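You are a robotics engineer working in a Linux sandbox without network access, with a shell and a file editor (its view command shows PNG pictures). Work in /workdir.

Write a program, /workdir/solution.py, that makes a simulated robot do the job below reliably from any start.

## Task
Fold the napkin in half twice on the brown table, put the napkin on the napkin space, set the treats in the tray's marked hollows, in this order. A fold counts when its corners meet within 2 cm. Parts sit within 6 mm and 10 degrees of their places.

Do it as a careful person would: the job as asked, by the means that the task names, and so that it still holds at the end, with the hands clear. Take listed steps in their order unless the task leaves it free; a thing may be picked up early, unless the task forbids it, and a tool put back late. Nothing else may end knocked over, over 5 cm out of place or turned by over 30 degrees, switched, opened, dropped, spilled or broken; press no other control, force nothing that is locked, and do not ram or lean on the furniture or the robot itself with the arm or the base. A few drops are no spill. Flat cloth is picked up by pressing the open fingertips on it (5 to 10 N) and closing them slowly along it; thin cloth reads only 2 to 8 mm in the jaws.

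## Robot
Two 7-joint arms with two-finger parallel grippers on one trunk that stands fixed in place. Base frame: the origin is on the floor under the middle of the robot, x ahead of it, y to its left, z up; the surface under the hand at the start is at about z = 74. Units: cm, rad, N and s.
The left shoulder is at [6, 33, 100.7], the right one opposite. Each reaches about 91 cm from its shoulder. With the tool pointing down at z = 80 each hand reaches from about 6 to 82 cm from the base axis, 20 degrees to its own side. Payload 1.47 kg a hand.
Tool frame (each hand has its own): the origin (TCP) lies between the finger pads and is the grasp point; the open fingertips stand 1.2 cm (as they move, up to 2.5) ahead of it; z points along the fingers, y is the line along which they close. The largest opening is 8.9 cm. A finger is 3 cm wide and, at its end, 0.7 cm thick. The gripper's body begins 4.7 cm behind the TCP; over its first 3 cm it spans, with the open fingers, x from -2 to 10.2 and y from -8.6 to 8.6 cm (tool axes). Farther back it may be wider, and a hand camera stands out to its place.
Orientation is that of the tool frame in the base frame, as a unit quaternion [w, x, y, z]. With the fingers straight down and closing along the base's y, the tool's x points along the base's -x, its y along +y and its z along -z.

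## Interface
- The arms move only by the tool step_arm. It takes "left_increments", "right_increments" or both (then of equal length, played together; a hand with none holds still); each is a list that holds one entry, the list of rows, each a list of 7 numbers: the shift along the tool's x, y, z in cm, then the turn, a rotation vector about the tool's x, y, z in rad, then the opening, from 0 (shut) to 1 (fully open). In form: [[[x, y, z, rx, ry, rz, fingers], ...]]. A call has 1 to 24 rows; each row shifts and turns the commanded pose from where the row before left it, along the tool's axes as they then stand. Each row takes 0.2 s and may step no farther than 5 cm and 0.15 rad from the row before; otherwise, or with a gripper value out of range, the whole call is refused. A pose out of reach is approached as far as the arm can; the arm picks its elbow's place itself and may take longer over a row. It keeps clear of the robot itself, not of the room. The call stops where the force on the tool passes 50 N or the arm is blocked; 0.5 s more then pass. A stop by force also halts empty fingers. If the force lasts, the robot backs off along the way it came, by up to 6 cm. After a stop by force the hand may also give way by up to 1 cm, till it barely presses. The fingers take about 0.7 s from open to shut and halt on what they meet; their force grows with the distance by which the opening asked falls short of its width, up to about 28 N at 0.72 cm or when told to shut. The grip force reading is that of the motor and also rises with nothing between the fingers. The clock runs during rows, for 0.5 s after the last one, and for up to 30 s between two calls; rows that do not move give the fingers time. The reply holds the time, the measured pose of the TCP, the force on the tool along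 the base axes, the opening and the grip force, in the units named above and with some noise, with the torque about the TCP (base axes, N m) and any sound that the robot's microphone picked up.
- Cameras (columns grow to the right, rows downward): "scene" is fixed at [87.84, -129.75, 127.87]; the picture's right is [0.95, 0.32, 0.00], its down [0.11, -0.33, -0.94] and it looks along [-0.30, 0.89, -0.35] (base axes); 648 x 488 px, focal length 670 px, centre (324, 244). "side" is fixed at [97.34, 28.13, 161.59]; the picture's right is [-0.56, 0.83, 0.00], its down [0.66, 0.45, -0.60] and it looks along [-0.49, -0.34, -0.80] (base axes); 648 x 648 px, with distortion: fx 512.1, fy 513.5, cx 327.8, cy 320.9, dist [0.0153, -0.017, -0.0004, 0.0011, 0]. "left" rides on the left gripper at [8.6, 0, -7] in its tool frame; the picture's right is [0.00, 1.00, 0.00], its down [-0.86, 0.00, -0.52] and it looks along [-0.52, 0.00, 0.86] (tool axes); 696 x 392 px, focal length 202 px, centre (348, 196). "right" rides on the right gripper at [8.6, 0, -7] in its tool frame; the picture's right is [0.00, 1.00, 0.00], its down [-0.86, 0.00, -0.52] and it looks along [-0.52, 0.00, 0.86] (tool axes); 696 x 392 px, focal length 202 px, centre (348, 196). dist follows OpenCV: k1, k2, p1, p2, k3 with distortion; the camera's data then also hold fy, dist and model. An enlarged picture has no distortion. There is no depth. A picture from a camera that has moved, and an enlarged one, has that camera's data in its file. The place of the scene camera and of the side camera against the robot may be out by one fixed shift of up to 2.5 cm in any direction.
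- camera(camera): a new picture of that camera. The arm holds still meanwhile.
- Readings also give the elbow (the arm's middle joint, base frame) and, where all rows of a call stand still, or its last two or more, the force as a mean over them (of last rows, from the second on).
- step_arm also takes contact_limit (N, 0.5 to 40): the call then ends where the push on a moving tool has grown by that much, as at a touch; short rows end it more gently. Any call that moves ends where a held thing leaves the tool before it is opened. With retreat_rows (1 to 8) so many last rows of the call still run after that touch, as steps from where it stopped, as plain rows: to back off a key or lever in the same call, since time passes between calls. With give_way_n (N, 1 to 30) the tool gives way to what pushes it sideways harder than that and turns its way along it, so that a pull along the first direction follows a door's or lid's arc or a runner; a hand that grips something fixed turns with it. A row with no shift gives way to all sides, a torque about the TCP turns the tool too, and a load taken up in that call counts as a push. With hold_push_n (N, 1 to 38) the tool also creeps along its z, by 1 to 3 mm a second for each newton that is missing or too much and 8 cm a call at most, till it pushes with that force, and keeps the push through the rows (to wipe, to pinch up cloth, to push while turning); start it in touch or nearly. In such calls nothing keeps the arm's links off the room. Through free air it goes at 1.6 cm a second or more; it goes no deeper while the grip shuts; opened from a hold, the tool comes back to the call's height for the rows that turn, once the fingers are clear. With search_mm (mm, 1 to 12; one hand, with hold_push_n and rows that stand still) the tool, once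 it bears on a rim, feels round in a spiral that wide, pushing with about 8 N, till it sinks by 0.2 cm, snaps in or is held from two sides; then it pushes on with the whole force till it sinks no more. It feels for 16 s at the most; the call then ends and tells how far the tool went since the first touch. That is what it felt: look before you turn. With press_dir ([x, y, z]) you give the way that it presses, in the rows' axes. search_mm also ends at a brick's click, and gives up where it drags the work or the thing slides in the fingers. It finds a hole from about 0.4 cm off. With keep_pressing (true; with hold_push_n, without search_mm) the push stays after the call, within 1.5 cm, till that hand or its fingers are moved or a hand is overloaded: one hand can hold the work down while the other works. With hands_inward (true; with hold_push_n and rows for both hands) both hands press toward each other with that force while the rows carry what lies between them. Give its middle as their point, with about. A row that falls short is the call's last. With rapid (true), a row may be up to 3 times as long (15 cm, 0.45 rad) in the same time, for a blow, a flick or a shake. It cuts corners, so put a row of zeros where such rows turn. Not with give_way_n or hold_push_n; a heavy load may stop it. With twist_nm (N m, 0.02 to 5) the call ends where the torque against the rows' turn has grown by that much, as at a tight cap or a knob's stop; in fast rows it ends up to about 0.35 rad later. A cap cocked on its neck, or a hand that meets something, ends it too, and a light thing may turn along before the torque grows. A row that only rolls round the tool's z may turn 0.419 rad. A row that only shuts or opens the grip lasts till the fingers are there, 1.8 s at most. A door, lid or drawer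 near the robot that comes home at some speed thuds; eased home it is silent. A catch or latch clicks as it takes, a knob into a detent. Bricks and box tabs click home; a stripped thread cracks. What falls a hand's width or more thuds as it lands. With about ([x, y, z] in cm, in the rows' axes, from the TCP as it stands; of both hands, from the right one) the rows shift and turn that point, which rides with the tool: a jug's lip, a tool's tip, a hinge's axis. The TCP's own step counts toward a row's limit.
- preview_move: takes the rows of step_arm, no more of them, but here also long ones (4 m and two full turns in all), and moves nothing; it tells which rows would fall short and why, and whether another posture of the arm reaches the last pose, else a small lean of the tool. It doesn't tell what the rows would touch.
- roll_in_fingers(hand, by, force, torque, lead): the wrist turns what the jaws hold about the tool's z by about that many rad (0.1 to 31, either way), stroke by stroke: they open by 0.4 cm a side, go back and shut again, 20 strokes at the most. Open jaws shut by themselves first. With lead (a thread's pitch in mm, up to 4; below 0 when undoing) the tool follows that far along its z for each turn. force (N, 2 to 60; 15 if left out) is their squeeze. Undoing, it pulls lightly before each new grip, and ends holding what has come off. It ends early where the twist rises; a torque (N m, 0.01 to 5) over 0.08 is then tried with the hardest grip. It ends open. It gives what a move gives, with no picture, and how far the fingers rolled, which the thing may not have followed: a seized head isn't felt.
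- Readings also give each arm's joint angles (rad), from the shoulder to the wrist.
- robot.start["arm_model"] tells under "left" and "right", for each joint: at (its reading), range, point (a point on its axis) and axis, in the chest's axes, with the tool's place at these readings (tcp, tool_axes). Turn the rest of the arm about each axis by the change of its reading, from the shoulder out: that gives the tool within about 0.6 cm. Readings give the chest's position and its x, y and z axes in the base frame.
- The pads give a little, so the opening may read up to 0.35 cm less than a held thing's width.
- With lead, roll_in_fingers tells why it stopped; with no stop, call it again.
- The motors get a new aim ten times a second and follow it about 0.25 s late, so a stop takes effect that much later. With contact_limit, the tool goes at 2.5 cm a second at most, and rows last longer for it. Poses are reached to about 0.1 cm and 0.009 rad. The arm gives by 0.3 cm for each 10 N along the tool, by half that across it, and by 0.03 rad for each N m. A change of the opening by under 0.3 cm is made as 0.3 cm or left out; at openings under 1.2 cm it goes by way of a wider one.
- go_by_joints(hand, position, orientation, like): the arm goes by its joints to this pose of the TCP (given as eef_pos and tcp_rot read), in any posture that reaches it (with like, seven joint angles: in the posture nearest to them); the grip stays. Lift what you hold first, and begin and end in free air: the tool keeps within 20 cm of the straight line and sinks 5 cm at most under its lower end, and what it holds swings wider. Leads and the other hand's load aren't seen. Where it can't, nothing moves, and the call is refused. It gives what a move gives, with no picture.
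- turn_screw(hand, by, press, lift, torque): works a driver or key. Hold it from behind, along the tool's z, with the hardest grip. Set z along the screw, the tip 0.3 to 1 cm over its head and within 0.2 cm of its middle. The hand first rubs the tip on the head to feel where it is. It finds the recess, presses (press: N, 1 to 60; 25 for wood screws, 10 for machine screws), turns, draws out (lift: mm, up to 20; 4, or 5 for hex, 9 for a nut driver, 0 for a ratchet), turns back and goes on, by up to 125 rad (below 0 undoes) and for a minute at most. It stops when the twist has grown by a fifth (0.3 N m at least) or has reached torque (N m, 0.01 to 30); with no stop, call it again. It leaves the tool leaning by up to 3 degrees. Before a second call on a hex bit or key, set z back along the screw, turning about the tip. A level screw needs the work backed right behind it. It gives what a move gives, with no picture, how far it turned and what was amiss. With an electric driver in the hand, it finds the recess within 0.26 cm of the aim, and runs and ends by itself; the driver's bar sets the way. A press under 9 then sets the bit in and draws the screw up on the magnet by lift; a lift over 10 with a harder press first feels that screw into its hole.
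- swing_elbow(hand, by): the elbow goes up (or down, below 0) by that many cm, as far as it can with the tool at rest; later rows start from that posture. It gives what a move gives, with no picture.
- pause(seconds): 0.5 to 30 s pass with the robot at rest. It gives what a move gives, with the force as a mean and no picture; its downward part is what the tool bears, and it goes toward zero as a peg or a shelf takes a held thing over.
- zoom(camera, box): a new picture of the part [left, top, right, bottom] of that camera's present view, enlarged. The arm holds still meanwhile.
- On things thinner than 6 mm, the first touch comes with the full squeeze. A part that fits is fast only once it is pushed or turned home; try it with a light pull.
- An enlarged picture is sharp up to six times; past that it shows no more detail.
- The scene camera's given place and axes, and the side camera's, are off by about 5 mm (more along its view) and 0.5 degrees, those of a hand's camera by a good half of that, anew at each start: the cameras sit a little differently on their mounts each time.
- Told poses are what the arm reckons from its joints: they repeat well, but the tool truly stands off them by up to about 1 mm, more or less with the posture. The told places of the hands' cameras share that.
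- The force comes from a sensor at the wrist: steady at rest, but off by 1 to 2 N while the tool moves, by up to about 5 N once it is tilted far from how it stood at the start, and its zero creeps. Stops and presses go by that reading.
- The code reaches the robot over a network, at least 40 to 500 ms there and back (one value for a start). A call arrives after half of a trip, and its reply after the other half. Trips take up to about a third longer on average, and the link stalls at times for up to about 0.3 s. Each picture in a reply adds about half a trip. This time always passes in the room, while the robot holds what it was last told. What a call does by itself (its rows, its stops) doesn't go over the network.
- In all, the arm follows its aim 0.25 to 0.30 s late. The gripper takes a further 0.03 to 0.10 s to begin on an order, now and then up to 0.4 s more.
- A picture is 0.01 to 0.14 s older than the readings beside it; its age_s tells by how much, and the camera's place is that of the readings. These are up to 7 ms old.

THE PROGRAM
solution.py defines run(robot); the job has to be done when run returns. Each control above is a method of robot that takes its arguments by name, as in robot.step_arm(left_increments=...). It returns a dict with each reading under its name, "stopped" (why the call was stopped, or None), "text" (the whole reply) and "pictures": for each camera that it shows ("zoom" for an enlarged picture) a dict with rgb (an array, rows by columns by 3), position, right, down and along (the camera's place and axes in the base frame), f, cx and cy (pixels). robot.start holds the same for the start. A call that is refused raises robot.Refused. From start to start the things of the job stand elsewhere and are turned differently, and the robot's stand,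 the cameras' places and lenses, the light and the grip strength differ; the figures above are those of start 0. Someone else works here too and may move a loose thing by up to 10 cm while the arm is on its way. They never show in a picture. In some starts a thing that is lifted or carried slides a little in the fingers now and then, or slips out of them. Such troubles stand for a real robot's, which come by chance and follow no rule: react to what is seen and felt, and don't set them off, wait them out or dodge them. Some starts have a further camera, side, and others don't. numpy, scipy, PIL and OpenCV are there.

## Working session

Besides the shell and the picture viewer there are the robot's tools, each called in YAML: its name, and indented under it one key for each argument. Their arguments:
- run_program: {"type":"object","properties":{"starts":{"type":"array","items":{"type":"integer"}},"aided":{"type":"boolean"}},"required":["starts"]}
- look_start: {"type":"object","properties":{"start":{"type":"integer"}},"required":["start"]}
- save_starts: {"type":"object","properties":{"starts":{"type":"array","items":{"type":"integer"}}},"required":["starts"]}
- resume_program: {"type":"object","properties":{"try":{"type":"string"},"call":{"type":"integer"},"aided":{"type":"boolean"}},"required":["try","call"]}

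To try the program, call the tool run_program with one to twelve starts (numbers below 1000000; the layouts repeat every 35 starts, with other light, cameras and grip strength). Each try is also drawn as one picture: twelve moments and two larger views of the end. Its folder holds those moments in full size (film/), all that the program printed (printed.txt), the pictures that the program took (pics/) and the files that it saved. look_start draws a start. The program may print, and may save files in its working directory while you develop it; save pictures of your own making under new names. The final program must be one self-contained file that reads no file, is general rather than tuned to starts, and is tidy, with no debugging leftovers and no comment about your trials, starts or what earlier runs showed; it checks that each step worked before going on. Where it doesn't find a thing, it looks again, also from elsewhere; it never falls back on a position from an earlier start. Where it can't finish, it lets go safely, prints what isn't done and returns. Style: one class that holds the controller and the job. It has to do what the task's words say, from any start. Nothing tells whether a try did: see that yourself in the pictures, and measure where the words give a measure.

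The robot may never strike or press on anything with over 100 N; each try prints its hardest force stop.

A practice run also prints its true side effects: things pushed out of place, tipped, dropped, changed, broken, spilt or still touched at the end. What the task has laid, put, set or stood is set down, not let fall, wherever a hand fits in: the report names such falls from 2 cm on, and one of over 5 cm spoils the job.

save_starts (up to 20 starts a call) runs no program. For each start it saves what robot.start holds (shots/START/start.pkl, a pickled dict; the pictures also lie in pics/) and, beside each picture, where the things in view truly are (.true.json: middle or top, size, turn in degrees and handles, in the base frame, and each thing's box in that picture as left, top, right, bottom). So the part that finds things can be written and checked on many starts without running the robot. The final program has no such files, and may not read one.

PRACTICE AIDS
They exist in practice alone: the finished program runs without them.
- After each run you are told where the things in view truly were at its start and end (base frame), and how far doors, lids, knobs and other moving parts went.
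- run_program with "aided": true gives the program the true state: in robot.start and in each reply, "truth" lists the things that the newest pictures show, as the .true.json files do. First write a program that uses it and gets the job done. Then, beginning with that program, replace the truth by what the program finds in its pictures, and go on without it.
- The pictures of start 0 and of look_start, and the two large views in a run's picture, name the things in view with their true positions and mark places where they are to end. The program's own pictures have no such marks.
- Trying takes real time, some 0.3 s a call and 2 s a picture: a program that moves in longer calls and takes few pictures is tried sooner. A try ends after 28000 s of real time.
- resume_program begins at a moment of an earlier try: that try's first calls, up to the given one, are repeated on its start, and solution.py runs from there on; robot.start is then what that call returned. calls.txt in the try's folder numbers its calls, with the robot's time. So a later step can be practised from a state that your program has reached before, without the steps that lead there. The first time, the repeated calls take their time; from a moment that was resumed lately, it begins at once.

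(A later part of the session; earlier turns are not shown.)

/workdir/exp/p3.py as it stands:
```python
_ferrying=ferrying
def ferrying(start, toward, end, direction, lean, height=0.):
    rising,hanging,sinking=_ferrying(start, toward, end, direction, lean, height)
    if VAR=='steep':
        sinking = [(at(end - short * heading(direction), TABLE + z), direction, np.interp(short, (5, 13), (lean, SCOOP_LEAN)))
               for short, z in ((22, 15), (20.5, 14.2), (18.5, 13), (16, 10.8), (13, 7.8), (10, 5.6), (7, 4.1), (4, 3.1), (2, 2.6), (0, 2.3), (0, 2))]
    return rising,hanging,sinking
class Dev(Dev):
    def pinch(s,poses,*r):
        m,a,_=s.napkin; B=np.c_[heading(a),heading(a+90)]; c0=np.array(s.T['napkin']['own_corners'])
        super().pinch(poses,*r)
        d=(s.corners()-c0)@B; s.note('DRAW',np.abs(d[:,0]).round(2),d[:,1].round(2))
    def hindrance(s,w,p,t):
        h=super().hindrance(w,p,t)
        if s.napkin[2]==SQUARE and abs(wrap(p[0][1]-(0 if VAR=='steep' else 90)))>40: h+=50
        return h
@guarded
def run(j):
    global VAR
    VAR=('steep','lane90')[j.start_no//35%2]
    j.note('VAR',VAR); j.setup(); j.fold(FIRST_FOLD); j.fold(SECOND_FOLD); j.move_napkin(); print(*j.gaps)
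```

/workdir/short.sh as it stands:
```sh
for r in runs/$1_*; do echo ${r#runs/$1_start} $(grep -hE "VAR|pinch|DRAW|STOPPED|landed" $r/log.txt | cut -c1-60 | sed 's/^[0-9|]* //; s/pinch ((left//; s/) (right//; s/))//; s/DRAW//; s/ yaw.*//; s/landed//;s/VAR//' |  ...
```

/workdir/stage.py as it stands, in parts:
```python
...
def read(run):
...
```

```bash
cd /workdir
cat > reg.py <<'E'
import sys,glob,re,numpy as np
np.set_printoptions(precision=2,suppress=True,linewidth=200,floatmode='fixed')
def modes(al,ac):
    out=[]
    for x in (al+ac)/2**.5,(al-ac)/2**.5: out+=[(x[0]+x[3]-x[1]-x[2])/2,x[3]-x[0],x[2]-x[1]]
    return np.array(out)
A=lambda s:np.array(s.split(),float)
R={}
for p in sys.argv[1:]:
  for r in sorted(glob.glob(f'runs/{p.split(":")[0]}_*')):
    t=open(r+'/log.txt').read(); v=re.search(r' VAR (.*)',t)[1] if ':' in p else ''
    g=lambda k:re.findall(r'CLOTH %s gap ([\d.]+) along \[(.*?)\] across \[(.*?)\] z \[(.*?)\]'%k,t)
    sq,tr=g('square'),g('tray'); off=re.findall(r'OFF (\w+) gap ([\d.]+) along \[(.*?)\] across \[(.*?)\] z \[(.*?)\]',t)
    if not tr or float(tr[0][0])>2.8 or float(sq[0][0])>2.2: continue
    R.setdefault(v,[]).append(dict(sq=modes(A(sq[-1][1]),A(sq[-1][2])),tr=modes(A(tr[0][1]),A(tr[0][2])),z=A(tr[0][3])-74.8,g=(float(sq[-1][0]),float(tr[0][0])),
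      off=[modes(A(o[4] if A(o[2]).mean()>-6 else o[2]),A(o[3])) for o in off]))
print('modes: tang U-L 3-0 2-1 | radial U-L 3-0 2-1')
for v,D in R.items():
    S,T=np.array([d['sq'] for d in D]),np.array([d['tr'] for d in D])
    print('==',v,len(D),'gaps',np.mean([d['g'] for d in D],0),'z',np.mean([d['z'] for d in D],0))
    print('square',S.mean(0),S.std(0)); print('tray  ',T.mean(0),T.std(0)); print('change',(T-S).mean(0),(T-S).std(0))
    print('slope ',np.array([np.polyfit(S[:,i],T[:,i],1)[0] for i in range(6)]))
    n=max(len(d['off']) for d in D)
    for k in range(n):
        X=np.array([d['off'][k]-d['sq'] for d in D if len(d['off'])==n]); Y=np.array([d['tr']-d['off'][k] for d in D if len(d['off'])==n])
        print(' off%d-sq'%k,X.mean(0),X.std(0),' tray-off sd',Y.std(0))
E
python reg.py 044 048 051; python reg.py 041: 042:; cat exp/drag.py | head -40
```

```text
modes: tang U-L 3-0 2-1 | radial U-L 3-0 2-1
==  35 gaps [1.21 1.46] z [0.28 0.31 0.07 0.53]
square [0.14 0.53 0.40 0.22 0.19 0.12] [0.53 0.50 0.54 0.36 0.29 0.31]
tray   [ 0.11  0.51  0.22 -0.02  0.22 -0.12] [0.69 0.69 0.70 0.40 0.28 0.36]
change [-0.03 -0.02 -0.18 -0.24  0.02 -0.24] [0.49 0.42 0.49 0.40 0.16 0.28]
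slope  [0.92 1.10 0.94 0.49 0.82 0.75]
 off0-sq [ 0.67  0.28 -0.45  0.39  0.39 -0.19] [0.53 0.42 0.46 0.29 0.20 0.29]  tray-off sd [0.63 0.47 0.62 0.29 0.23 0.37]
 off1-sq [ 0.61  0.16 -0.33  0.39  0.47 -0.26] [0.60 0.45 0.48 0.30 0.19 0.31]  tray-off sd [0.75 0.40 0.56 0.21 0.17 0.43]
 off2-sq [-0.04 -0.04 -0.21 -0.31 -0.01 -0.32] [0.53 0.37 0.55 0.41 0.18 0.29]  tray-off sd [0.16 0.14 0.15 0.07 0.13 0.11]
modes: tang U-L 3-0 2-1 | radial U-L 3-0 2-1
== 0 12 gaps [1.00 1.32] z [0.07 0.11 0.02 0.23]
square [ 0.02  0.32 -0.09 -0.04  0.64 -0.18] [0.50 0.26 0.43 0.41 0.20 0.21]
tray   [-0.17  0.31 -0.31 -0.11  0.70 -0.17] [0.62 0.50 0.50 0.40 0.23 0.32]
change [-0.19 -0.01 -0.22 -0.06  0.06  0.01] [0.32 0.41 0.28 0.25 0.19 0.28]
slope  [1.07 1.06 0.96 0.81 0.72 0.80]
 off0-sq [ 0.12  0.15 -0.09  0.09  0.04 -0.05] [0.14 0.19 0.11 0.14 0.13 0.11]  tray-off sd [0.18 0.32 0.29 0.12 0.10 0.32]
 off1-sq [ 0.24  0.22 -0.59  0.55  0.34 -0.09] [0.42 0.55 0.28 0.14 0.17 0.20]  tray-off sd [0.34 0.31 0.53 0.18 0.10 0.23]
 off2-sq [ 0.25  0.31 -0.51  0.72  0.47 -0.20] [0.42 0.67 0.42 0.16 0.26 0.12]  tray-off sd [0.35 0.45 0.56 0.22 0.21 0.26]
 off3-sq [-1.85  0.09  1.41 -1.37 -0.14  1.25] [0.99 0.65 1.60 0.63 0.51 0.99]  tray-off sd [0.87 0.37 1.55 0.47 0.41 0.81]
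 off4-sq [-0.36  0.20 -0.21 -0.08  0.01 -0.07] [0.27 0.52 0.32 0.25 0.18 0.34]  tray-off sd [0.19 0.12 0.15 0.04 0.05 0.08]
== 1 12 gaps [0.99 1.48] z [0.14 0.20 0.08 0.39]
square [-0.11  0.50  0.20 -0.03  0.63 -0.19] [0.36 0.36 0.48 0.26 0.22 0.14]
tray   [-0.40  0.34 -0.35 -0.16  0.72 -0.24] [0.61 0.56 0.73 0.37 0.24 0.38]
change [-0.29 -0.16 -0.55 -0.14  0.09 -0.05] [0.46 0.41 0.44 0.37 0.19 0.32]
slope  [1.10 1.05 1.22 0.47 0.71 1.58]
 off0-sq [ 0.08  0.12 -0.18  0.17  0.09 -0.11] [0.11 0.13 0.11 0.22 0.09 0.05]  tray-off sd [0.41 0.18 0.53 0.39 0.14 0.33]
 off1-sq [ 0.91  0.37 -0.61  0.60  0.22 -0.21] [0.76 0.28 0.20 0.33 0.10 0.41]  tray-off sd [0.72 0.26 0.48 0.29 0.10 0.34]
 off2-sq [ 1.05  0.27 -0.45  0.58  0.20 -0.24] [0.74 0.24 0.39 0.42 0.12 0.61]  tray-off sd [0.61 0.17 0.55 0.36 0.14 0.50]
 off3-sq [-1.51 -0.27  0.98 -1.59 -0.08  1.28] [0.45 0.64 1.17 0.71 0.19 1.32]  tray-off sd [0.53 0.56 0.79 0.39 0.23 1.15]
 off4-sq [-0.39  0.05 -0.57 -0.40 -0.05 -0.26] [0.54 0.24 0.53 0.40 0.14 0.35]  tray-off sd [0.13 0.12 0.08 0.07 0.07 0.04]
CARRYING=CARRYING._replace(back_to_back=True)
def dragging(start,toward,end,direction,H,L=9.):
    f=heading(direction); pre=at(end-15*f,TABLE); start=at(start,TABLE); d=apart(start,pre)
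    a=start+.3*d*heading((toward+bearing(pre-start)%360)/2); b=pre-.35*d*f
    pts=[(1-t)**3*start+3*(1-t)**2*t*a+3*(1-t)*t*t*b+t**3*pre for t in np.linspace(0,1,60)]+[pre+s*f for s in np.linspace(.5,15,30)]
    th=toward; steps=[]; last=start; acc=0
    for p,q in zip(pts,pts[1:]):
        v=q-p; th+=np.degrees(v@heading(th+90)/L); acc+=np.linalg.norm(v); left=(at(end,TABLE)-q)@f
        if acc>1.5 or q is pts[-1]:
            acc=0; w=np.interp(left,(2,12),(1,0))
            steps.append((at(q,TABLE+np.interp(left,(0,2,9,19,25),(2.3,2.6,H,H,1.5))),th+w*wrap(direction-th),np.interp(left,(6,16),(25,40))))
    return steps+[(end+1.17*UP,steps[-1][1],25)]
class Dev(Dev):
    H=4.5; side=0
    def park(s,h):
        if s.napkin[2]==SQUARE: TreatTrayJob.park(s,h)
    def move_napkin(self):
        for attempt in range(3):
            middle,toward=self.napkin[:2] if attempt==0 else self.see_napkin()
            middle=placed((0,self.side),middle,toward)
            if self.scoop(middle,toward,3.2+.4*attempt): break
        else: raise Failed('no scoop')
        space=at(placed(NAPKIN_SPACE,*self.tray),TRAY_FLOOR); d=270+wrap(self.tray[1]-270,180)
        steps=dragging(placed((4.8,0),middle,toward),toward,placed((5.2,self.side-.55),space,d),d,self.H)
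        n=len(steps); cuts=[0,n-15,n-11,n-5,n]
        for a,b in zip(cuts,cuts[1:]):
            self.follow([self.reaching(CARRYING,*st) for st in steps[a:b]],step=2.2)
            self.offs('d%d'%a,steps[b-1][0],steps[b-1][1])
        self.follow([self.reaching(CARRYING, *step) for step in leaving(*steps[-1])])
        self.napkin=at(space,TRAY_FLOOR+.2),steps[-1][1],SQUARE
        self.see_napkin()
        self.note('landed',(np.array(self.T['napkin']['centre'])-space)@np.c_[heading(d),heading(d+90)])
@guarded
def run(j):
    k=j.start_no//35%2; j.H=(4.,7.)[k]; j.side=.7
    j.note('VAR',k); j.setup(); j.fold(FIRST_FOLD); j.fold(SECOND_FOLD); j.move_napkin(); print(k,*j.gaps)
```

```bash
cd /workdir && for p in 037 039 041: 042: 043 044 048 051:; do echo "## $p"; python reg.py $p 2>&1 | grep -E "==|^square|^change"; done; python - <<'E'
import re,glob,numpy as np
exec(open('/workdir/reg.py').read().split('R={}')[0])
X=[]
for r in sorted(glob.glob('/workdir/runs/049_*')):
    t=open(r+'/log.txt').read()
    if 'slow' in t:
        m=re.findall(r'CLOTH square gap ([\d.]+) along \[(.*?)\] across \[(.*?)\]',t)[0]; X.append(modes(A(m[1]),A(m[2])))
print('049 slow',np.mean(X,0),np.std(X,0))
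E
sed -n 1,30p exp/lean.py | tail -12
```

```text
## 037
==  11 gaps [1.29 1.64] z [0.35 0.17 0.04 0.42]
square [-0.04  0.27 -0.10 -0.02  0.73 -0.08] [0.60 0.61 0.40 0.38 0.19 0.31]
change [-0.17  0.10 -0.19  0.18  0.03 -0.13] [0.52 0.23 0.30 0.15 0.10 0.16]
## 039
==  11 gaps [1.11 1.43] z [0.26 0.19 0.14 0.40]
square [-0.24  0.22  0.29  0.12  0.66 -0.17] [0.40 0.41 0.50 0.19 0.26 0.26]
change [ 0.42  0.24 -0.31  0.01  0.18  0.16] [0.54 0.48 0.54 0.25 0.23 0.38]
## 041:
== 0 6 gaps [0.93 1.23] z [0.07 0.05 0.00 0.12]
square [-0.06  0.24 -0.22 -0.11  0.52 -0.08] [0.41 0.15 0.39 0.55 0.13 0.17]
change [-0.09 -0.25 -0.20 -0.01  0.11  0.04] [0.38 0.21 0.24 0.25 0.19 0.22]
== 1 6 gaps [1.15 1.38] z [0.13 0.12 0.08 0.28]
square [ 0.06  0.60  0.14 -0.06  0.60 -0.16] [0.43 0.48 0.56 0.34 0.30 0.13]
change [-0.18 -0.41 -0.47  0.06  0.15  0.12] [0.47 0.42 0.34 0.27 0.23 0.21]
## 042:
== 0 6 gaps [1.08 1.42] z [0.07 0.17 0.03 0.35]
square [ 0.10  0.40  0.04  0.03  0.75 -0.27] [0.57 0.32 0.42 0.14 0.19 0.20]
change [-0.28  0.24 -0.24 -0.12  0.02 -0.02] [0.20 0.42 0.32 0.24 0.17 0.33]
== 1 6 gaps [0.83 1.58] z [0.15 0.28 0.08 0.50]
square [-0.28  0.40  0.26  0.01  0.66 -0.21] [0.15 0.11 0.38 0.15 0.10 0.14]
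change [-0.41  0.09 -0.62 -0.34  0.02 -0.22] [0.42 0.17 0.51 0.35 0.09 0.33]
## 043
==  8 gaps [1.38 1.56] z [0.19 0.33 0.23 0.48]
square [ 0.33  0.42  0.42 -0.13  0.19 -0.13] [0.43 0.50 0.53 0.51 0.45 0.75]
change [-0.32  0.05 -0.20 -0.22  0.09 -0.27] [0.66 0.29 0.63 0.30 0.11 0.41]
## 044
==  12 gaps [1.35 1.48] z [0.26 0.29 0.04 0.52]
square [0.24 0.70 0.64 0.40 0.05 0.21] [0.45 0.53 0.32 0.38 0.23 0.28]
change [ 0.07 -0.02 -0.18 -0.24 -0.01 -0.33] [0.42 0.35 0.47 0.37 0.16 0.20]
## 048
==  11 gaps [1.25 1.32] z [0.27 0.29 0.12 0.50]
square [0.31 0.46 0.46 0.16 0.29 0.19] [0.47 0.56 0.58 0.21 0.27 0.34]
change [-0.07 -0.05 -0.18 -0.10  0.09 -0.13] [0.42 0.42 0.46 0.31 0.20 0.33]
## 051:
== steep 6 gaps [1.18 1.63] z [0.23 0.22 0.00 0.52]
square [-0.24  0.39  0.04  0.11  0.29 -0.13] [0.69 0.33 0.49 0.37 0.41 0.28]
change [-0.09 -0.34 -0.12 -0.21 -0.06 -0.26] [0.62 0.17 0.44 0.22 0.12 0.28]
== lane90 6 gaps [0.90 1.53] z [0.38 0.50 0.13 0.60]
square [-0.01  0.44  0.16  0.09  0.20  0.07] [0.36 0.31 0.58 0.40 0.19 0.20]
change [-0.12  0.35 -0.22 -0.50  0.05 -0.25] [0.57 0.43 0.59 0.59 0.07 0.26]
049 slow [-0.14  0.19  0.13 -0.02  0.33  0.13] [0.38 0.17 0.38 0.11 0.15 0.31]
        space=at(placed(NAPKIN_SPACE,*self.tray),TRAY_FLOOR); d=270+wrap(self.tray[1]-270,180); g=placed((4.8,0),middle,toward)
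        self.offs('scoop',g,toward)
        for n,part in enumerate(ferrying(g,toward,placed((5.1,self.side-.65),space,d),d,self.lean)):
            self.follow([self.reaching(CARRYING,*st) for st in part],step=2.2)
            self.offs('p%d'%n,*part[-1][:2])
        self.follow([self.reaching(CARRYING, *step) for step in leaving(*part[-1])])
        self.napkin=at(space,TRAY_FLOOR+.2),d,SQUARE
        self.see_napkin()
        self.note('landed',(np.array(self.T['napkin']['centre'])-space)@np.c_[heading(d),heading(d+90)])
@guarded
def run(j):
    k=j.start_no//35%2; j.lean=(42,58)[k]; j.side=.7
```

```bash
cd /workdir
cat src/e_thing_vision.py src/f_survey.py; cat build.py
```

```text
    # -------------------------------------------- seeing the tray and treats

    def candidates(self, picture, outline, feature, near, radius, angles):
        """Likely (score, centre, bearing) of an outline within a radius of a place, the best first."""
        scale = 3
        reach = int(np.ceil(np.linalg.norm(outline[:, :2], axis=1).max() * scale)) + 1
        view, places = self.top_view(picture, near, 0, (radius + reach / scale,) * 2, scale)
        slope = np.stack([ndimage.gaussian_filter(feature(view), 0.9, order=o, truncate=3) for o in ((1, 0), (0, 1))], -1)
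        slope = np.nan_to_num(slope / np.sqrt((slope ** 2).sum(-1, keepdims=True) + (0.15 / scale) ** 2))
        scores = []
        for angle in angles:
            kernel = np.zeros((2 * reach + 1, 2 * reach + 1, 2), np.float32)
            cells = np.round(placed(outline, 0, angle)[:, :2] * scale).astype(int) + reach
            np.add.at(kernel, tuple(cells.T), placed(outline[:, 2:], 0, angle)[:, :2] / len(outline))
            scores.append(cv2.matchTemplate(slope.astype(np.float32), kernel, cv2.TM_CCORR))
        best, turned = np.max(scores, axis=0), np.argmax(scores, axis=0)
        peaks = np.argwhere((best == ndimage.maximum_filter(best, 2 * scale + 1)) & (best > 0.25))
        found = [(best[r, c], places[r + reach, c + reach], angles[turned[r, c]]) for r, c in peaks]
        return sorted(found, key=lambda one: -one[0])[:40]

    def snap(self, picture, outline, feature, centre, angle, bulge=0.):
        """Fit an outline to the edges near it; gives the share of it that is seen, the centre and the bearing."""
        leverage = outline[:, 0] * outline[:, 3] - outline[:, 1] * outline[:, 2]
        sight = centre - picture['position']
        for span in (0.7, 0.4, 0.3):
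            offsets = np.arange(-span, span + 0.01, 0.025)
            normals = placed(outline[:, 2:], 0, angle)
            swell = bulge * (np.hypot(1, normals @ sight / sight[2]) - 1)
            lines = placed(outline, centre, angle)[:, None] + (offsets - swell[:, None])[..., None] * normals[:, None]
            rise = np.gradient(feature(self.sample(picture, lines, 0.06)), 0.025, axis=1)
            in_view = max(np.isfinite(rise).all(1).sum(), 0.6 * len(outline))
            rise = ndimage.gaussian_filter1d(np.nan_to_num(rise), 2, axis=1)
            gaps, strength = offsets[rise.argmax(1)], np.clip(rise.max(1) / 0.6, 0, 1) ** 2
            effect = np.c_[normals[:, :2], leverage, np.ones(len(outline))]
            change, weight = np.zeros(4), strength
            for tolerance in (0.4, 0.2, 0.1, 0.07, 0.07):
                change = np.linalg.solve(effect.T * weight @ effect + 0.05 * np.eye(4), effect.T * weight @ gaps)
                weight = strength / (1 + ((gaps - effect @ change) / tolerance) ** 2)
            centre, angle = centre + at(change, 0), angle + np.degrees(change[2])
        seen = (np.abs(gaps - effect @ change) < 0.15) & (strength > 0.15)
        return seen.sum() / in_view * (-0.2 - 0.12 * (bulge > 0) < change[3] < 0.22), centre, angle

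    def find_tray(self, picture, near, radius):
        """Enter the tray's place if the picture shows it; the treats that sit in it go along."""
        outline = np.concatenate([TRAY_FRAME] + [HOLLOWS[name] for name in HOLLOWS if name not in self.seated])
        angles = self.tray[1] + np.arange(-36, 37, 2.) if self.tray else np.arange(0, 360, 2.)
        found = self.candidates(picture, outline, brightness, at(near, TRAY_TOP), radius, angles)
        fits = [self.snap(picture, outline, brightness, centre, angle + flip)
                for _, centre, angle in found[:3] for flip in ((0,) if self.tray else (0, 180))]
        share, *tray = max(fits, key=lambda fit: fit[0], default=(0,))
        self.note('tray', share, self.tray and tray and (tray[0] - self.tray[0], tray[1] - self.tray[1]))
        if share > 0.5:
            self.tray = tuple(tray)
            for name in self.seated:
                self.treats[name] = self.hollow(name, TRAY_FLOOR + TREATS[name].level), self.tray[1] + 90
        return share > 0.5

    def looks_like(self, picture, name, centre, angle):
        """Whether the colours within a found outline are those of the treat."""
        treat = TREATS[name]
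        if name == 'pie':
            star, filling = ([centre + r * heading(angle + a + 72 * n) for n in range(5)] for r, a in ((0.8, 0), (1.6, 36)))
            light, dark = np.median(self.sample(picture, np.array([star, filling]))[..., 1], axis=1)
            return dark < 0.62 * light
        if name == FALLEN:
            cap, body = redness(self.sample(picture, placed([[(x, y) for y in (-1, 0, 1)] for x in (4.85, 0)], centre, angle)))
            return np.median(cap) > 0.3 and np.median(body) < 0.12
        red, green, _ = self.sample(picture, placed(np.multiply.outer((1.2, 1.45), treat.outline[:, :2]), centre, angle)).T
        if np.mean(green > 1.1 * red) > 0.08 and name in ('apple', 'milk'):  # a square of the plaid
            return False
        if name == 'milk':
            red, green, blue = self.sample(picture, placed(ring(2.2)[None], centre - 5.2 * UP, 0))[0].T
            if np.mean((blue > 0.55 * red) & (green > 0.7 * red) & (green > 70)) < 0.4:
                return False
        inside = placed(np.multiply.outer((0.35, 0.55, 0.75), treat.outline[:, :2]), centre, angle)
        red, green, blue = self.sample(picture, inside).T
        if name == 'orange' and np.nanpercentile(red, 10) < 0.55 * np.nanpercentile(red, 85):
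            return False
        tint, glare = (green - blue) / np.maximum(red - blue, 1), red > 225
        coloured = np.where(glare, red > 1.3 * blue, (red > 1.6 * blue) & (red > 1.33 * green))
        return np.mean(coloured & (treat.tint[0] < tint) & (tint < treat.tint[1] * np.where(glare, 1.2, 1))) > 0.55

    def find_treat(self, picture, name, near, radius, floor=TABLE, allowed=lambda place: True):
        """(centre, bearing) of a treat that stands on the given floor near a place, or None."""
        treat, fits = TREATS[name], []
        near = at(near, floor + treat.level)
        for feature in treat.features:
            found = self.candidates(picture, treat.outline, feature, near, radius, treat.turns)
            for score, centre, angle in [one for one in found if one[0] > treat.least and allowed(one[1])][:6]:
                if self.looks_like(picture, name, centre, angle):
                    share, centre, angle = self.snap(picture, treat.outline, feature, centre, angle, treat.bulge)
                    if share > 0.65 and (radius < 5 or score + share > treat.least + 0.9):
                        fits.append((score + share, centre, angle))
        return max(fits, key=lambda fit: fit[0])[1:] if fits else None

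    def stem_evidence(self, picture, name, centre):
        """For each of DIRECTIONS, how much the picture speaks for or against the fruit's stem lying that way."""
        treat = TREATS[name]
        centre = max((self.snap(picture, treat.outline, feature, centre, 0, treat.bulge) for feature in treat.features),
                     key=lambda fit: fit[0])[1]
        sight = picture['position'] - centre
        scale = picture['f'] / np.linalg.norm(sight)
        red = np.log(ndimage.gaussian_filter(picture['rgb'][..., 0] + 20., 0.04 * scale))
        dark = ndimage.maximum_filter(ndimage.black_tophat(red, int(0.8 * scale)), int(0.3 * scale) | 1)
        dark = ndimage.gaussian_filter(np.minimum(dark, 0.4), 0.12 * scale)
        seen = self.sample(dict(picture, rgb=dark), (centre + STEMS[name] * DIRECTIONS)[None])[0]
        facing = np.clip(3 * DIRECTIONS @ sight / np.linalg.norm(sight), 0, 1)
        return facing * np.nan_to_num(seen - 0.15)

    def on_tray(self, point):
        return outside(point, *self.tray, TRAY_SIZE) < 0

    def on_bare_table(self, point):
        return not self.on_tray(point) and outside(point, *self.napkin) > 1

    def note_treats(self, picture, near):
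        """Enter the treats that a wide view shows on the bare table; gives their names."""
        found = {name: self.find_treat(picture, name, near, 45, allowed=self.on_bare_table)
                 for name in WANTED if name not in self.seated}
        found = {name: place for name, place in found.items() if place}
        self.treats.update(found)
        return set(found)

    # ---------------------------------------------------------- looking round

    def survey(self):
        """Find the napkin, the tray and the treats, and calibrate both hand cameras on the napkin."""
        self.park('right')
        for x, y in (52, 22), (45, 40), (62, 5), (45, -5):
            left_view = self.look('left', np.array([x, y, TABLE]), 30, 56)
            napkin = self.find_napkin(left_view, OPEN, np.array([x, y, TABLE]), 28, range(135, 225, 2))
            if napkin:
                break
        else:
            raise Failed('I cannot find the napkin')
        for hand in HANDS:
            if hand == 'right':
                self.park('left')
            for attempt in range(3):
                middle, angle = napkin
                sideways = heading(self.outward(hand, middle) + 90)
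                views = []
                for shift, distance, swing in (-7, 42, -90), (0, 30, 0), (7, 42, 90), (-8, 48, 20):
                    self.travel(hand, *self.viewpoint(hand, middle + shift * sideways, distance + 2 * attempt, swing))
                    views.append(self.shoot(hand, middle, 19))
                if self.calibrate(hand, views, middle, angle):
                    break
                view = self.look(hand, middle, 30, 50)
                napkin = self.find_napkin(view, OPEN, middle, 15, range(135, 225, 2)) or napkin
        for x, y in (52, -25), (45, -45), (45, -5), (65, -25):
            right_view = self.look('right', np.array([x, y, TABLE]), 30, 56)
            if self.find_tray(right_view, (x, y), 32):
                break
        else:
            raise Failed('I cannot find the tray')
        self.napkin = *napkin, OPEN
        self.note_treats(right_view, (x + 10, y))
        self.refresh(WANTED)
        things = np.r_[placed(rectangle(*OPEN), *napkin), self.things()]
        self.bounds = things[:, :2].min(0), things[:, :2].max(0)

    def view_tray(self, along=0., distance=44):
        """Look at the tray afresh, aiming this far along it from its middle; gives the picture."""
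        for farther, swing in (0, 0), (10, 40), (14, -40):
            target = placed((along, 0), *self.tray)
            view = self.look('right', target, 0.6 * (distance + farther), distance + farther, swing)
            if self.find_tray(view, self.tray[0], 12 + farther):
                return view
        raise Failed('I cannot find the tray any more')

    def hollow(self, name, z):
        return at(placed(TREATS[name].hollow, *self.tray), z)

    def obstacles(self, but=None):
        return np.concatenate([np.zeros((0, 3))] + [surface(name, *place) for name, place in self.treats.items()
                                                    if name != but])

    def things(self, but=None):
        return np.r_[self.obstacles(but), placed(rectangle(*TRAY_SIZE)[::3], *self.tray)]

import sys,glob
core=''.join(open(f).read() for f in sorted(glob.glob('/workdir/src/*.py')))
open('/workdir/core.py','w').write(core)
tail=''.join(open(f).read() for f in ['/workdir/exp/devbase.py']+sys.argv[1:]) if len(sys.argv)>1 else ''
open('/workdir/solution.py','w').write(core+tail)
```

```bash
cd /workdir && cat src/h_treats.py
```

```text
    # ------------------------------------------------------ finding a treat

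    def refresh(self, names):
        """Look again where these treats stand, from further places while some are not seen; gives those."""
        known = [self.treats[name][0] for name in names if name in self.treats]
        unseen = {name for name in names if name not in self.treats or not self.on_tray(self.treats[name][0])}
        for spot in [np.mean(known, axis=0) if known else (68, -22), (70, -38), (68, -6)]:
            if unseen:
                unseen -= self.note_treats(self.look('right', at(spot, TABLE), 30, 46), spot)
        return unseen

    def hunt(self, name, spot):
        """Enter where a wide view of a spot shows the treat, on the table or astray on the tray."""
        view = self.look('right', at(spot, TABLE), 30, 48)
        self.find_tray(view, self.tray[0], 12)
        found = (self.find_treat(view, name, spot, 45, allowed=self.on_bare_table)
                 or self.find_treat(view, name, spot, 30, TRAY_TOP, self.on_tray))
        if found:
            self.treats[name] = found
        return bool(found)

    def sight(self, name):
        """Enter a treat's exact place, as seen from straight above; False if it is not near where it was."""
        for _ in range(3):
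            near = self.treats[name][0]
            floor = self.floor_under(name, near)
            views = (self.look('right', at(near, floor + TREATS[name].level), 14, 28, 0, slant) for slant in (0, -22))
            if not (found := next(filter(None, (self.find_treat(view, name, near, 13, floor) for view in views)), None)):
                break
            self.treats[name] = found
            if apart(found[0], near) < 2.5 and floor == self.floor_under(name, found[0]):
                return True
        return False

    def locate(self, name):
        """The middle of a treat, hunted for if it is not where it was last seen."""
        spots = [(70, -30), (66, 0), (62, -55), self.tray[0], (48, 25)]
        if name in self.treats:
            if self.sight(name):
                return self.treats[name][0]
            if name == 'milk':
                self.raise_bottle()
            spots.insert(0, self.treats[name][0])
        if not any(self.hunt(name, spot) and self.sight(name) for spot in spots):
            raise Failed('I cannot find it')
        return self.treats[name][0]

    def floor_under(self, name, point):
        if not self.on_tray(point):
            return TABLE
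        in_space = (point - self.tray[0]) @ heading(self.tray[1]) < 1.3
        return TRAY_FLOOR + 0.5 if in_space or apart(point, self.hollow(name, 0)) < 1.3 else TRAY_TOP

    def find_stem(self, name, unseen):
        """Which way a fruit's stem points; if it shows from no side, the direction given for that."""
        centre, evidence = self.treats[name][0], 0
        for swing, slant in (0, 0), (0, -35), (0, 35), (90, 0):
            view = self.look('right', centre, 5, 24, swing, slant)
            evidence = evidence + self.stem_evidence(view, name, centre)
            stem = DIRECTIONS[evidence.argmax()]
            self.note('stem', name, slant, evidence.max(), tilt(stem), bearing(stem))
            if tilt(stem) < ASKEW and evidence.max() > 0.1:
                break
        return stem if evidence.max() > 0.1 else unseen

    def sits(self, view, name):
        """Whether a picture of the tray shows the treat in its hollow."""
        hollow = self.hollow(name, TRAY_FLOOR + TREATS[name].level)
        found = self.find_treat(view, name, hollow, 3, TRAY_FLOOR)
        self.note('sits', name, found and (found[0] - hollow, wrap(found[1] - self.tray[1] - 90, 180)))
        return bool(found) and apart(found[0], hollow) < (0.38 if name == 'carrot' else 0.48)

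    def inspect(self, names):
        """Look which of these treats sit in their hollows; a doubtful one is looked at from elsewhere too."""
        view = self.view_tray(10, 36)
        self.seated |= set(names)
        for name in [name for name in names if not self.sits(view, name)]:
            for swing, slant in (30, 0), (0, -22):
                view = self.look('right', self.hollow(name, TRAY_FLOOR + TREATS[name].level), 20, 34, swing, slant)
                self.find_tray(view, self.tray[0], 12)
                if self.sits(view, name):
                    break
            else:
                self.seated.remove(name)

    # ----------------------------------------------------- handling a treat

    def best_hold(self, hand, name, centre, floor, axis, leans, rolls=(0,)):
        """The (merit, side, lean, roll) that is within reach and keeps the hand farthest from the other treats."""
        out, obstacles = self.outward(hand, centre), self.obstacles(name)
        swings = [wrap(axis + k - out) for k in (0, 180)] if name in LONG else range(-120, 121, 10)
        options = []
        for swing, lean, roll in itertools.product(swings, leans, rolls):
            position, axes = holding(name, centre, floor, out + swing, lean, roll)
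            strain = max(self.strain(hand, position + z * UP, axes) for z in (0, 8)) + max(abs(swing) - 155, 0)
            room = clearance(position, axes, TREATS[name].width + 2, obstacles)
            merit = min(room, 2.5) - 3 * strain - abs(swing) / 200 - abs(lean - 14) / 30 - abs(roll) / 20
            options.append((merit, out + swing, lean, roll))
        return max(options)

    def plan_pick(self, hand, name):
        centre, angle = self.treats[name]
        leans = range(2, 33 if apart(centre, self.shoulder(hand)) < EASY_REACH else 57, 6)
        rolls = range(-24, 25, 8) if name in LONG else (0,)
        return self.best_hold(hand, name, centre, self.floor_under(name, centre), angle, leans, rolls)

    def holds(self, hand, name):
        treat = TREATS[name]
        return treat.squeeze + 0.12 < self.width(hand) < treat.width + 0.6 and self.now[hand + '_finger_force'] > 1.5

    def grip(self, hand, name, position, axes):
        """Lower the open hand round a treat and shut it; if that fails, lift it clear again."""
        treat = TREATS[name]
        self.move(hand, position, step=0.5, contact_limit=8)
        if self.is_at(hand, position, axes):
            self.set_opening(hand, [*np.arange(treat.squeeze, treat.width + 1.15, 0.4)[::-1], treat.squeeze])
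            if self.holds(hand, name):
                return True
        self.let_go(hand, treat.width + 2.2)
        return False

    def let_go(self, hand, opening):
        position, axes = self.pose(hand)
        self.set_opening(hand, [*np.linspace(self.width(hand), opening, 5)[1:], opening])
        self.follow([{hand: (position + z * UP, axes, None)} for z in (1, 3, 11)], step=3)

    def pick(self, hand, name, wary):
        """Take a treat, if wary only after a last look that it is still there; True if it is held."""
        treat, (centre, angle) = TREATS[name], self.treats[name]
        position, axes = holding(name, centre, self.floor_under(name, centre), *self.plan_pick(hand, name)[1:])
        if not self.travel(hand, position + (treat.height - treat.grip + 3) * UP, axes, treat.width + 2.2):
            return False
        view = self.shoot(hand, centre, 8)
        fits = [self.snap(view, treat.outline, feature, centre, angle, treat.bulge) for feature in treat.features]
        self.note('again', name, [(share, again - centre) for share, again, _ in fits])
        if wary and not any(share > 0.5 and apart(again, centre) < 0.7 for share, again, _ in fits):
            return False
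        return self.grip(hand, name, position, axes)

    def lowest_route(self, hand, name, start, end):
        """Path for a held treat that bends round the others, and the level to keep its underside at."""
        others, share = self.obstacles(name), np.linspace(0, 1, 13)[:, None]
        lowest = TRAY_TOP + 1.5 if len(self.treats) >= len(WANTED) else TABLE + 6
        routes = []
        for bend in 0, -4, 4, -8, 8, -12, 12:
            path = start + share * (end - start) + bend * np.sin(np.pi * share) * heading(bearing(end - start) + 90)
            gaps = np.linalg.norm(others[:, None, :2] - path[None, 2:-2, :2], axis=2).min(1)
            level = max(lowest, others[gaps < (8.5 if name in LONG else 6.5), 2].max(initial=0) + 1.2,
                        others[gaps < 12, 2].max(initial=0) - 4)
            far = max(apart(point, self.shoulder(hand)) - apart(start, self.shoulder(hand)) for point in path)
            if bend == 0 or (far < 2 and path[:, 0].min() > end[0] - 2):
                routes.append((level + 0.1 * abs(bend), level, path))
        return min(routes, key=lambda route: route[0])[1:]

    def carry(self, hand, name, target, floor):
        """Carry the held treat low, to above the pose in which it would stand on the floor."""
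        start, axes = self.pose(hand)
        level, path = self.lowest_route(hand, name, start, target[0])
        height = level + target[0][2] - floor
        swings = [wrap(bearing(a[:, 0]) - self.outward(hand, p)) for p, a in ((start, axes), target)]
        route = [(start + 0.7 * UP, axes), (at(start, height), axes)] if start[2] < height - 0.7 else []
        for share, point in zip(np.linspace(0, 1, 13)[2::2], path[2::2]):
            side = self.outward(hand, point) + np.interp(share, (0, 1), swings)
            route.append((at(point, height), leaning(side + 180, lean_of(axes)) @ pointing_down(side)))
        self.follow([{hand: (*pose, None)} for pose in route], step=1.2 if name == 'milk' else 2.5)

    def put_down(self, hand, name, position, axes):
        """Set the held treat down with the hand in this pose."""
        self.carry(hand, name, (position, axes), self.floor_under(name, position))
        self.move(hand, position - 0.3 * UP, axes, step=0.3, contact_limit=4)
        self.let_go(hand, TREATS[name].width + 1.8)

    def free_shift(self, hand, name, position, axes):
        """The shift that takes a treat, held in this pose, to a free place on the table near the right arm."""
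        treat, centre, things = TREATS[name], self.treats[name][0], self.things(name)
        needed, down = 3 + np.abs(treat.outline[:, :2]).max(), (TABLE - self.floor_under(name, centre)) * UP

        def cost(shift):
            room = min(apart(thing, centre + shift) for thing in things) * self.on_bare_table(centre + shift)
            crowding = max(0, needed - room, 1.5 - clearance(position + shift, axes, treat.width + 2, things),
                           *(self.bounds[0] - (centre + shift)[:2]), *((centre + shift)[:2] - self.bounds[1]))
            far = max(apart(centre + shift, self.shoulder('right')), 58) + np.linalg.norm(shift) / 3
            return far + 5 * (crowding + self.strain(hand, position + shift, axes))

        return min((length * heading(way) + down for length in (1, 5, 9, 13, 18) for way in range(0, 360, 15)), key=cost)

    def fetch(self, name, wary, turned=0.):
        """Bring a treat nearer and turn it by so many degrees, with the hand that reaches it best."""
        centre, angle = self.treats[name]
        hand = min(HANDS, key=lambda one: apart(centre, self.shoulder(one)))
        if hand == 'left':
            self.park('right')
        if self.pick(hand, name, wary):
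            (position, axes), spin = self.pose(hand), turn(UP, turned)
            position, axes = centre + spin @ (position - centre), spin @ axes
            shift = self.free_shift(hand, name, position, axes)
            self.note('fetch', hand, centre, shift, lean_of(axes), turned)
            self.put_down(hand, name, position + shift, axes)
            self.treats[name] = centre + shift, angle + turned
        if hand == 'left':
            self.park('left')

    def plan_pitch(self, name, stem):
        """(tilt that is left, first pose, last pose) of the best way to pitch a treat's stem or neck upward."""
        centre, wide = self.treats[name][0], TREATS[name].width + 2.2
        centre = at(centre, self.floor_under(name, centre) + TREATS[name].width / 2)
        things = self.obstacles(name) if self.on_tray(centre) else self.things(name)
        out = self.outward('right', centre)
        swings = wrap(bearing(stem) - out + np.array([0, 180])) if name == FALLEN else np.arange(-120, 121, 10)

        def poses(side, height):
            for lean in range(-40, 66, 5):
                axes = leaning(side + 180, lean) @ pointing_down(side)
                position = centre + height * UP - 1.3 * axes[:, 2]
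                lowest = position[2] + min((axes @ corner)[2] for corner in ((10.5, 0, -4.7), (-4.5, 0, -7.7)))
                if (lowest > TABLE + 2 and not self.strain('right', position + 5 * UP, axes)
                        and clearance(position, axes, wide, things) > 0.7):
                    yield position, axes

        options = [(tilt(last[1] @ first[1].T @ stem), first, last) for side in out + swings[np.abs(swings) < 150]
                   for first, last in itertools.product(poses(side, 0), poses(side, 2.95 if name == FALLEN else 0))]
        return min(options, key=lambda one: one[0] + sum(tilt(-axes[:, 2]) for _, axes in one[1:]) / 20, default=(180,))

    def turn_upright(self, name, stem):
        """Take a treat that lies askew, pitch it up and set it down; it is first moved if the arm lacks room for that."""
        (centre, angle), wide = self.treats[name], TREATS[name].width + 2.2
        left, *poses = self.plan_pitch(name, stem)
        self.note('upright', left, [(bearing(axes[:, 0]), lean_of(axes)) for _, axes in poses])
        if name == FALLEN and left > 3:
            self.fetch(name, True, wrap(self.outward('right', centre) + 90 - angle, 180))
        elif left > max(tilt(stem) - 35, 15) and not self.on_tray(centre):
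            self.fetch(name, True)
        elif poses and self.travel('right', poses[0][0] + 5 * UP, poses[0][1], wide) and self.grip('right', name, *poses[0]):
            rise = 2.5 if name == FALLEN else 1.2
            self.follow([{'right': (position + rise * UP, axes, None)} for position, axes in poses], step=0.5)
            self.move('right', poses[1][0] - 0.9 * UP, poses[1][1], step=0.15, contact_limit=3)
            self.let_go('right', wide)

    def raise_bottle(self):
        """Stand the milk up again if it has fallen over."""
        self.treats[FALLEN] = self.treats.pop('milk')
        for attempt in range(6):
            if not (self.sight(FALLEN) or not attempt and self.hunt(FALLEN, self.treats[FALLEN][0]) and self.sight(FALLEN)):
                break
            self.turn_upright(FALLEN, heading(self.treats[FALLEN][1]))
        self.treats['milk'] = at(self.treats.pop(FALLEN)[0], TABLE + TREATS['milk'].level), 0.

    def seat(self, name):
        """Carry the held treat to its hollow and set it down there; False if it is lost on the way."""
        origin = self.pose('right')
        floor, lean = TRAY_TOP if name == 'carrot' else TRAY_FLOOR, lean_of(origin[1])
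        for _ in range(5):
            hollow = self.hollow(name, 0)
            side = self.best_hold('right', name, hollow, floor, self.tray[1] + 90, (lean,))[1]
            self.carry('right', name, holding(name, hollow, floor, side, lean), floor)
            for rise in 0, 7, 14:
                if rise:
                    self.move('right', self.pose('right')[0] + 7 * UP)
                if not self.holds('right', name):
                    self.treats[name] = at(self.pose('right')[0], TABLE + TREATS[name].level), 0.
                    return False
                if self.find_tray(self.shoot('right', at(hollow, TRAY_TOP), 18 + rise), self.tray[0], 12):
                    break
            if apart(hollow, self.hollow(name, 0)) < 1:
                break
        if name == 'carrot':
            side += wrap(self.tray[1] + 90 - side, 180)
        position, axes = holding(name, self.hollow(name, 0), floor, side, lean)
        self.follow([{'right': (at(position, z), axes, None)} for z in (self.pose('right')[0][2], position[2] + 2.4)], step=2)
        self.move('right', position - 0.3 * UP, axes, step=0.15, contact_limit=4)
        high = self.pose('right')[0][2] - position[2]
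        self.note('down', name, high, self.width('right'))
        if high > 1.6 and not self.now['stopped'] and self.holds('right', name):
            self.put_down('right', name, *origin)
            return False
        if 0.75 < high < 1.6 and name in ('pie', 'milk') and self.holds('right', name):
            still = [[[0, 0, 0, 0, 0, 0, self.opening['right'] / FULL_OPENING]] * 3]
            self.call('step_arm', right_increments=still, hold_push_n=5, search_mm=5, press_dir=(-axes[2]).tolist())
            self.note('search', self.pose('right')[0] - position)
        self.treats[name] = self.hollow(name, TRAY_FLOOR + TREATS[name].level), self.tray[1] + 90
        self.let_go('right', TREATS[name].width + 1.8)
        return True

    def set_treat(self, name, attempt):
        """One try at a treat: it is fetched if it lies far off, turned up if askew, and else taken to its hollow."""
        wary, mind_stem = attempt % 3 < 2, name in STEMS and attempt < 8
        if apart(self.locate(name), self.shoulder('right')) > EASY_REACH:
            self.fetch(name, wary)
        elif mind_stem and tilt(stem := self.find_stem(name, heading(0) if attempt else UP)) > ASKEW:
            self.turn_upright(name, stem)
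        elif self.pick('right', name, wary) and self.seat(name):
            self.inspect([name, *self.seated])
            if mind_stem and name in self.seated and tilt(self.find_stem(name, UP)) > ASKEW:
                self.seated.remove(name)

    def set_treats(self):
        tries = dict.fromkeys(WANTED, 0)
        while waiting := [name for name in WANTED if name not in self.seated and tries[name] < 11]:
            unseen = self.refresh(waiting)
            ease = {name: 1.5 if name in unseen else min(self.plan_pick('right', name)[0], 0.8) for name in waiting}
            name = max(waiting, key=lambda one: ease[one] - tries[one] / 2)
            try:
                self.set_treat(name, tries[name])
            except Failed as trouble:
                print(f'The {name}: {trouble}.')
                tries[name] += 3
            tries[name] += 1
        if missing := [name for name in WANTED if name not in self.seated]:
            raise Failed(f"I cannot seat the {', the '.join(missing)}")
```

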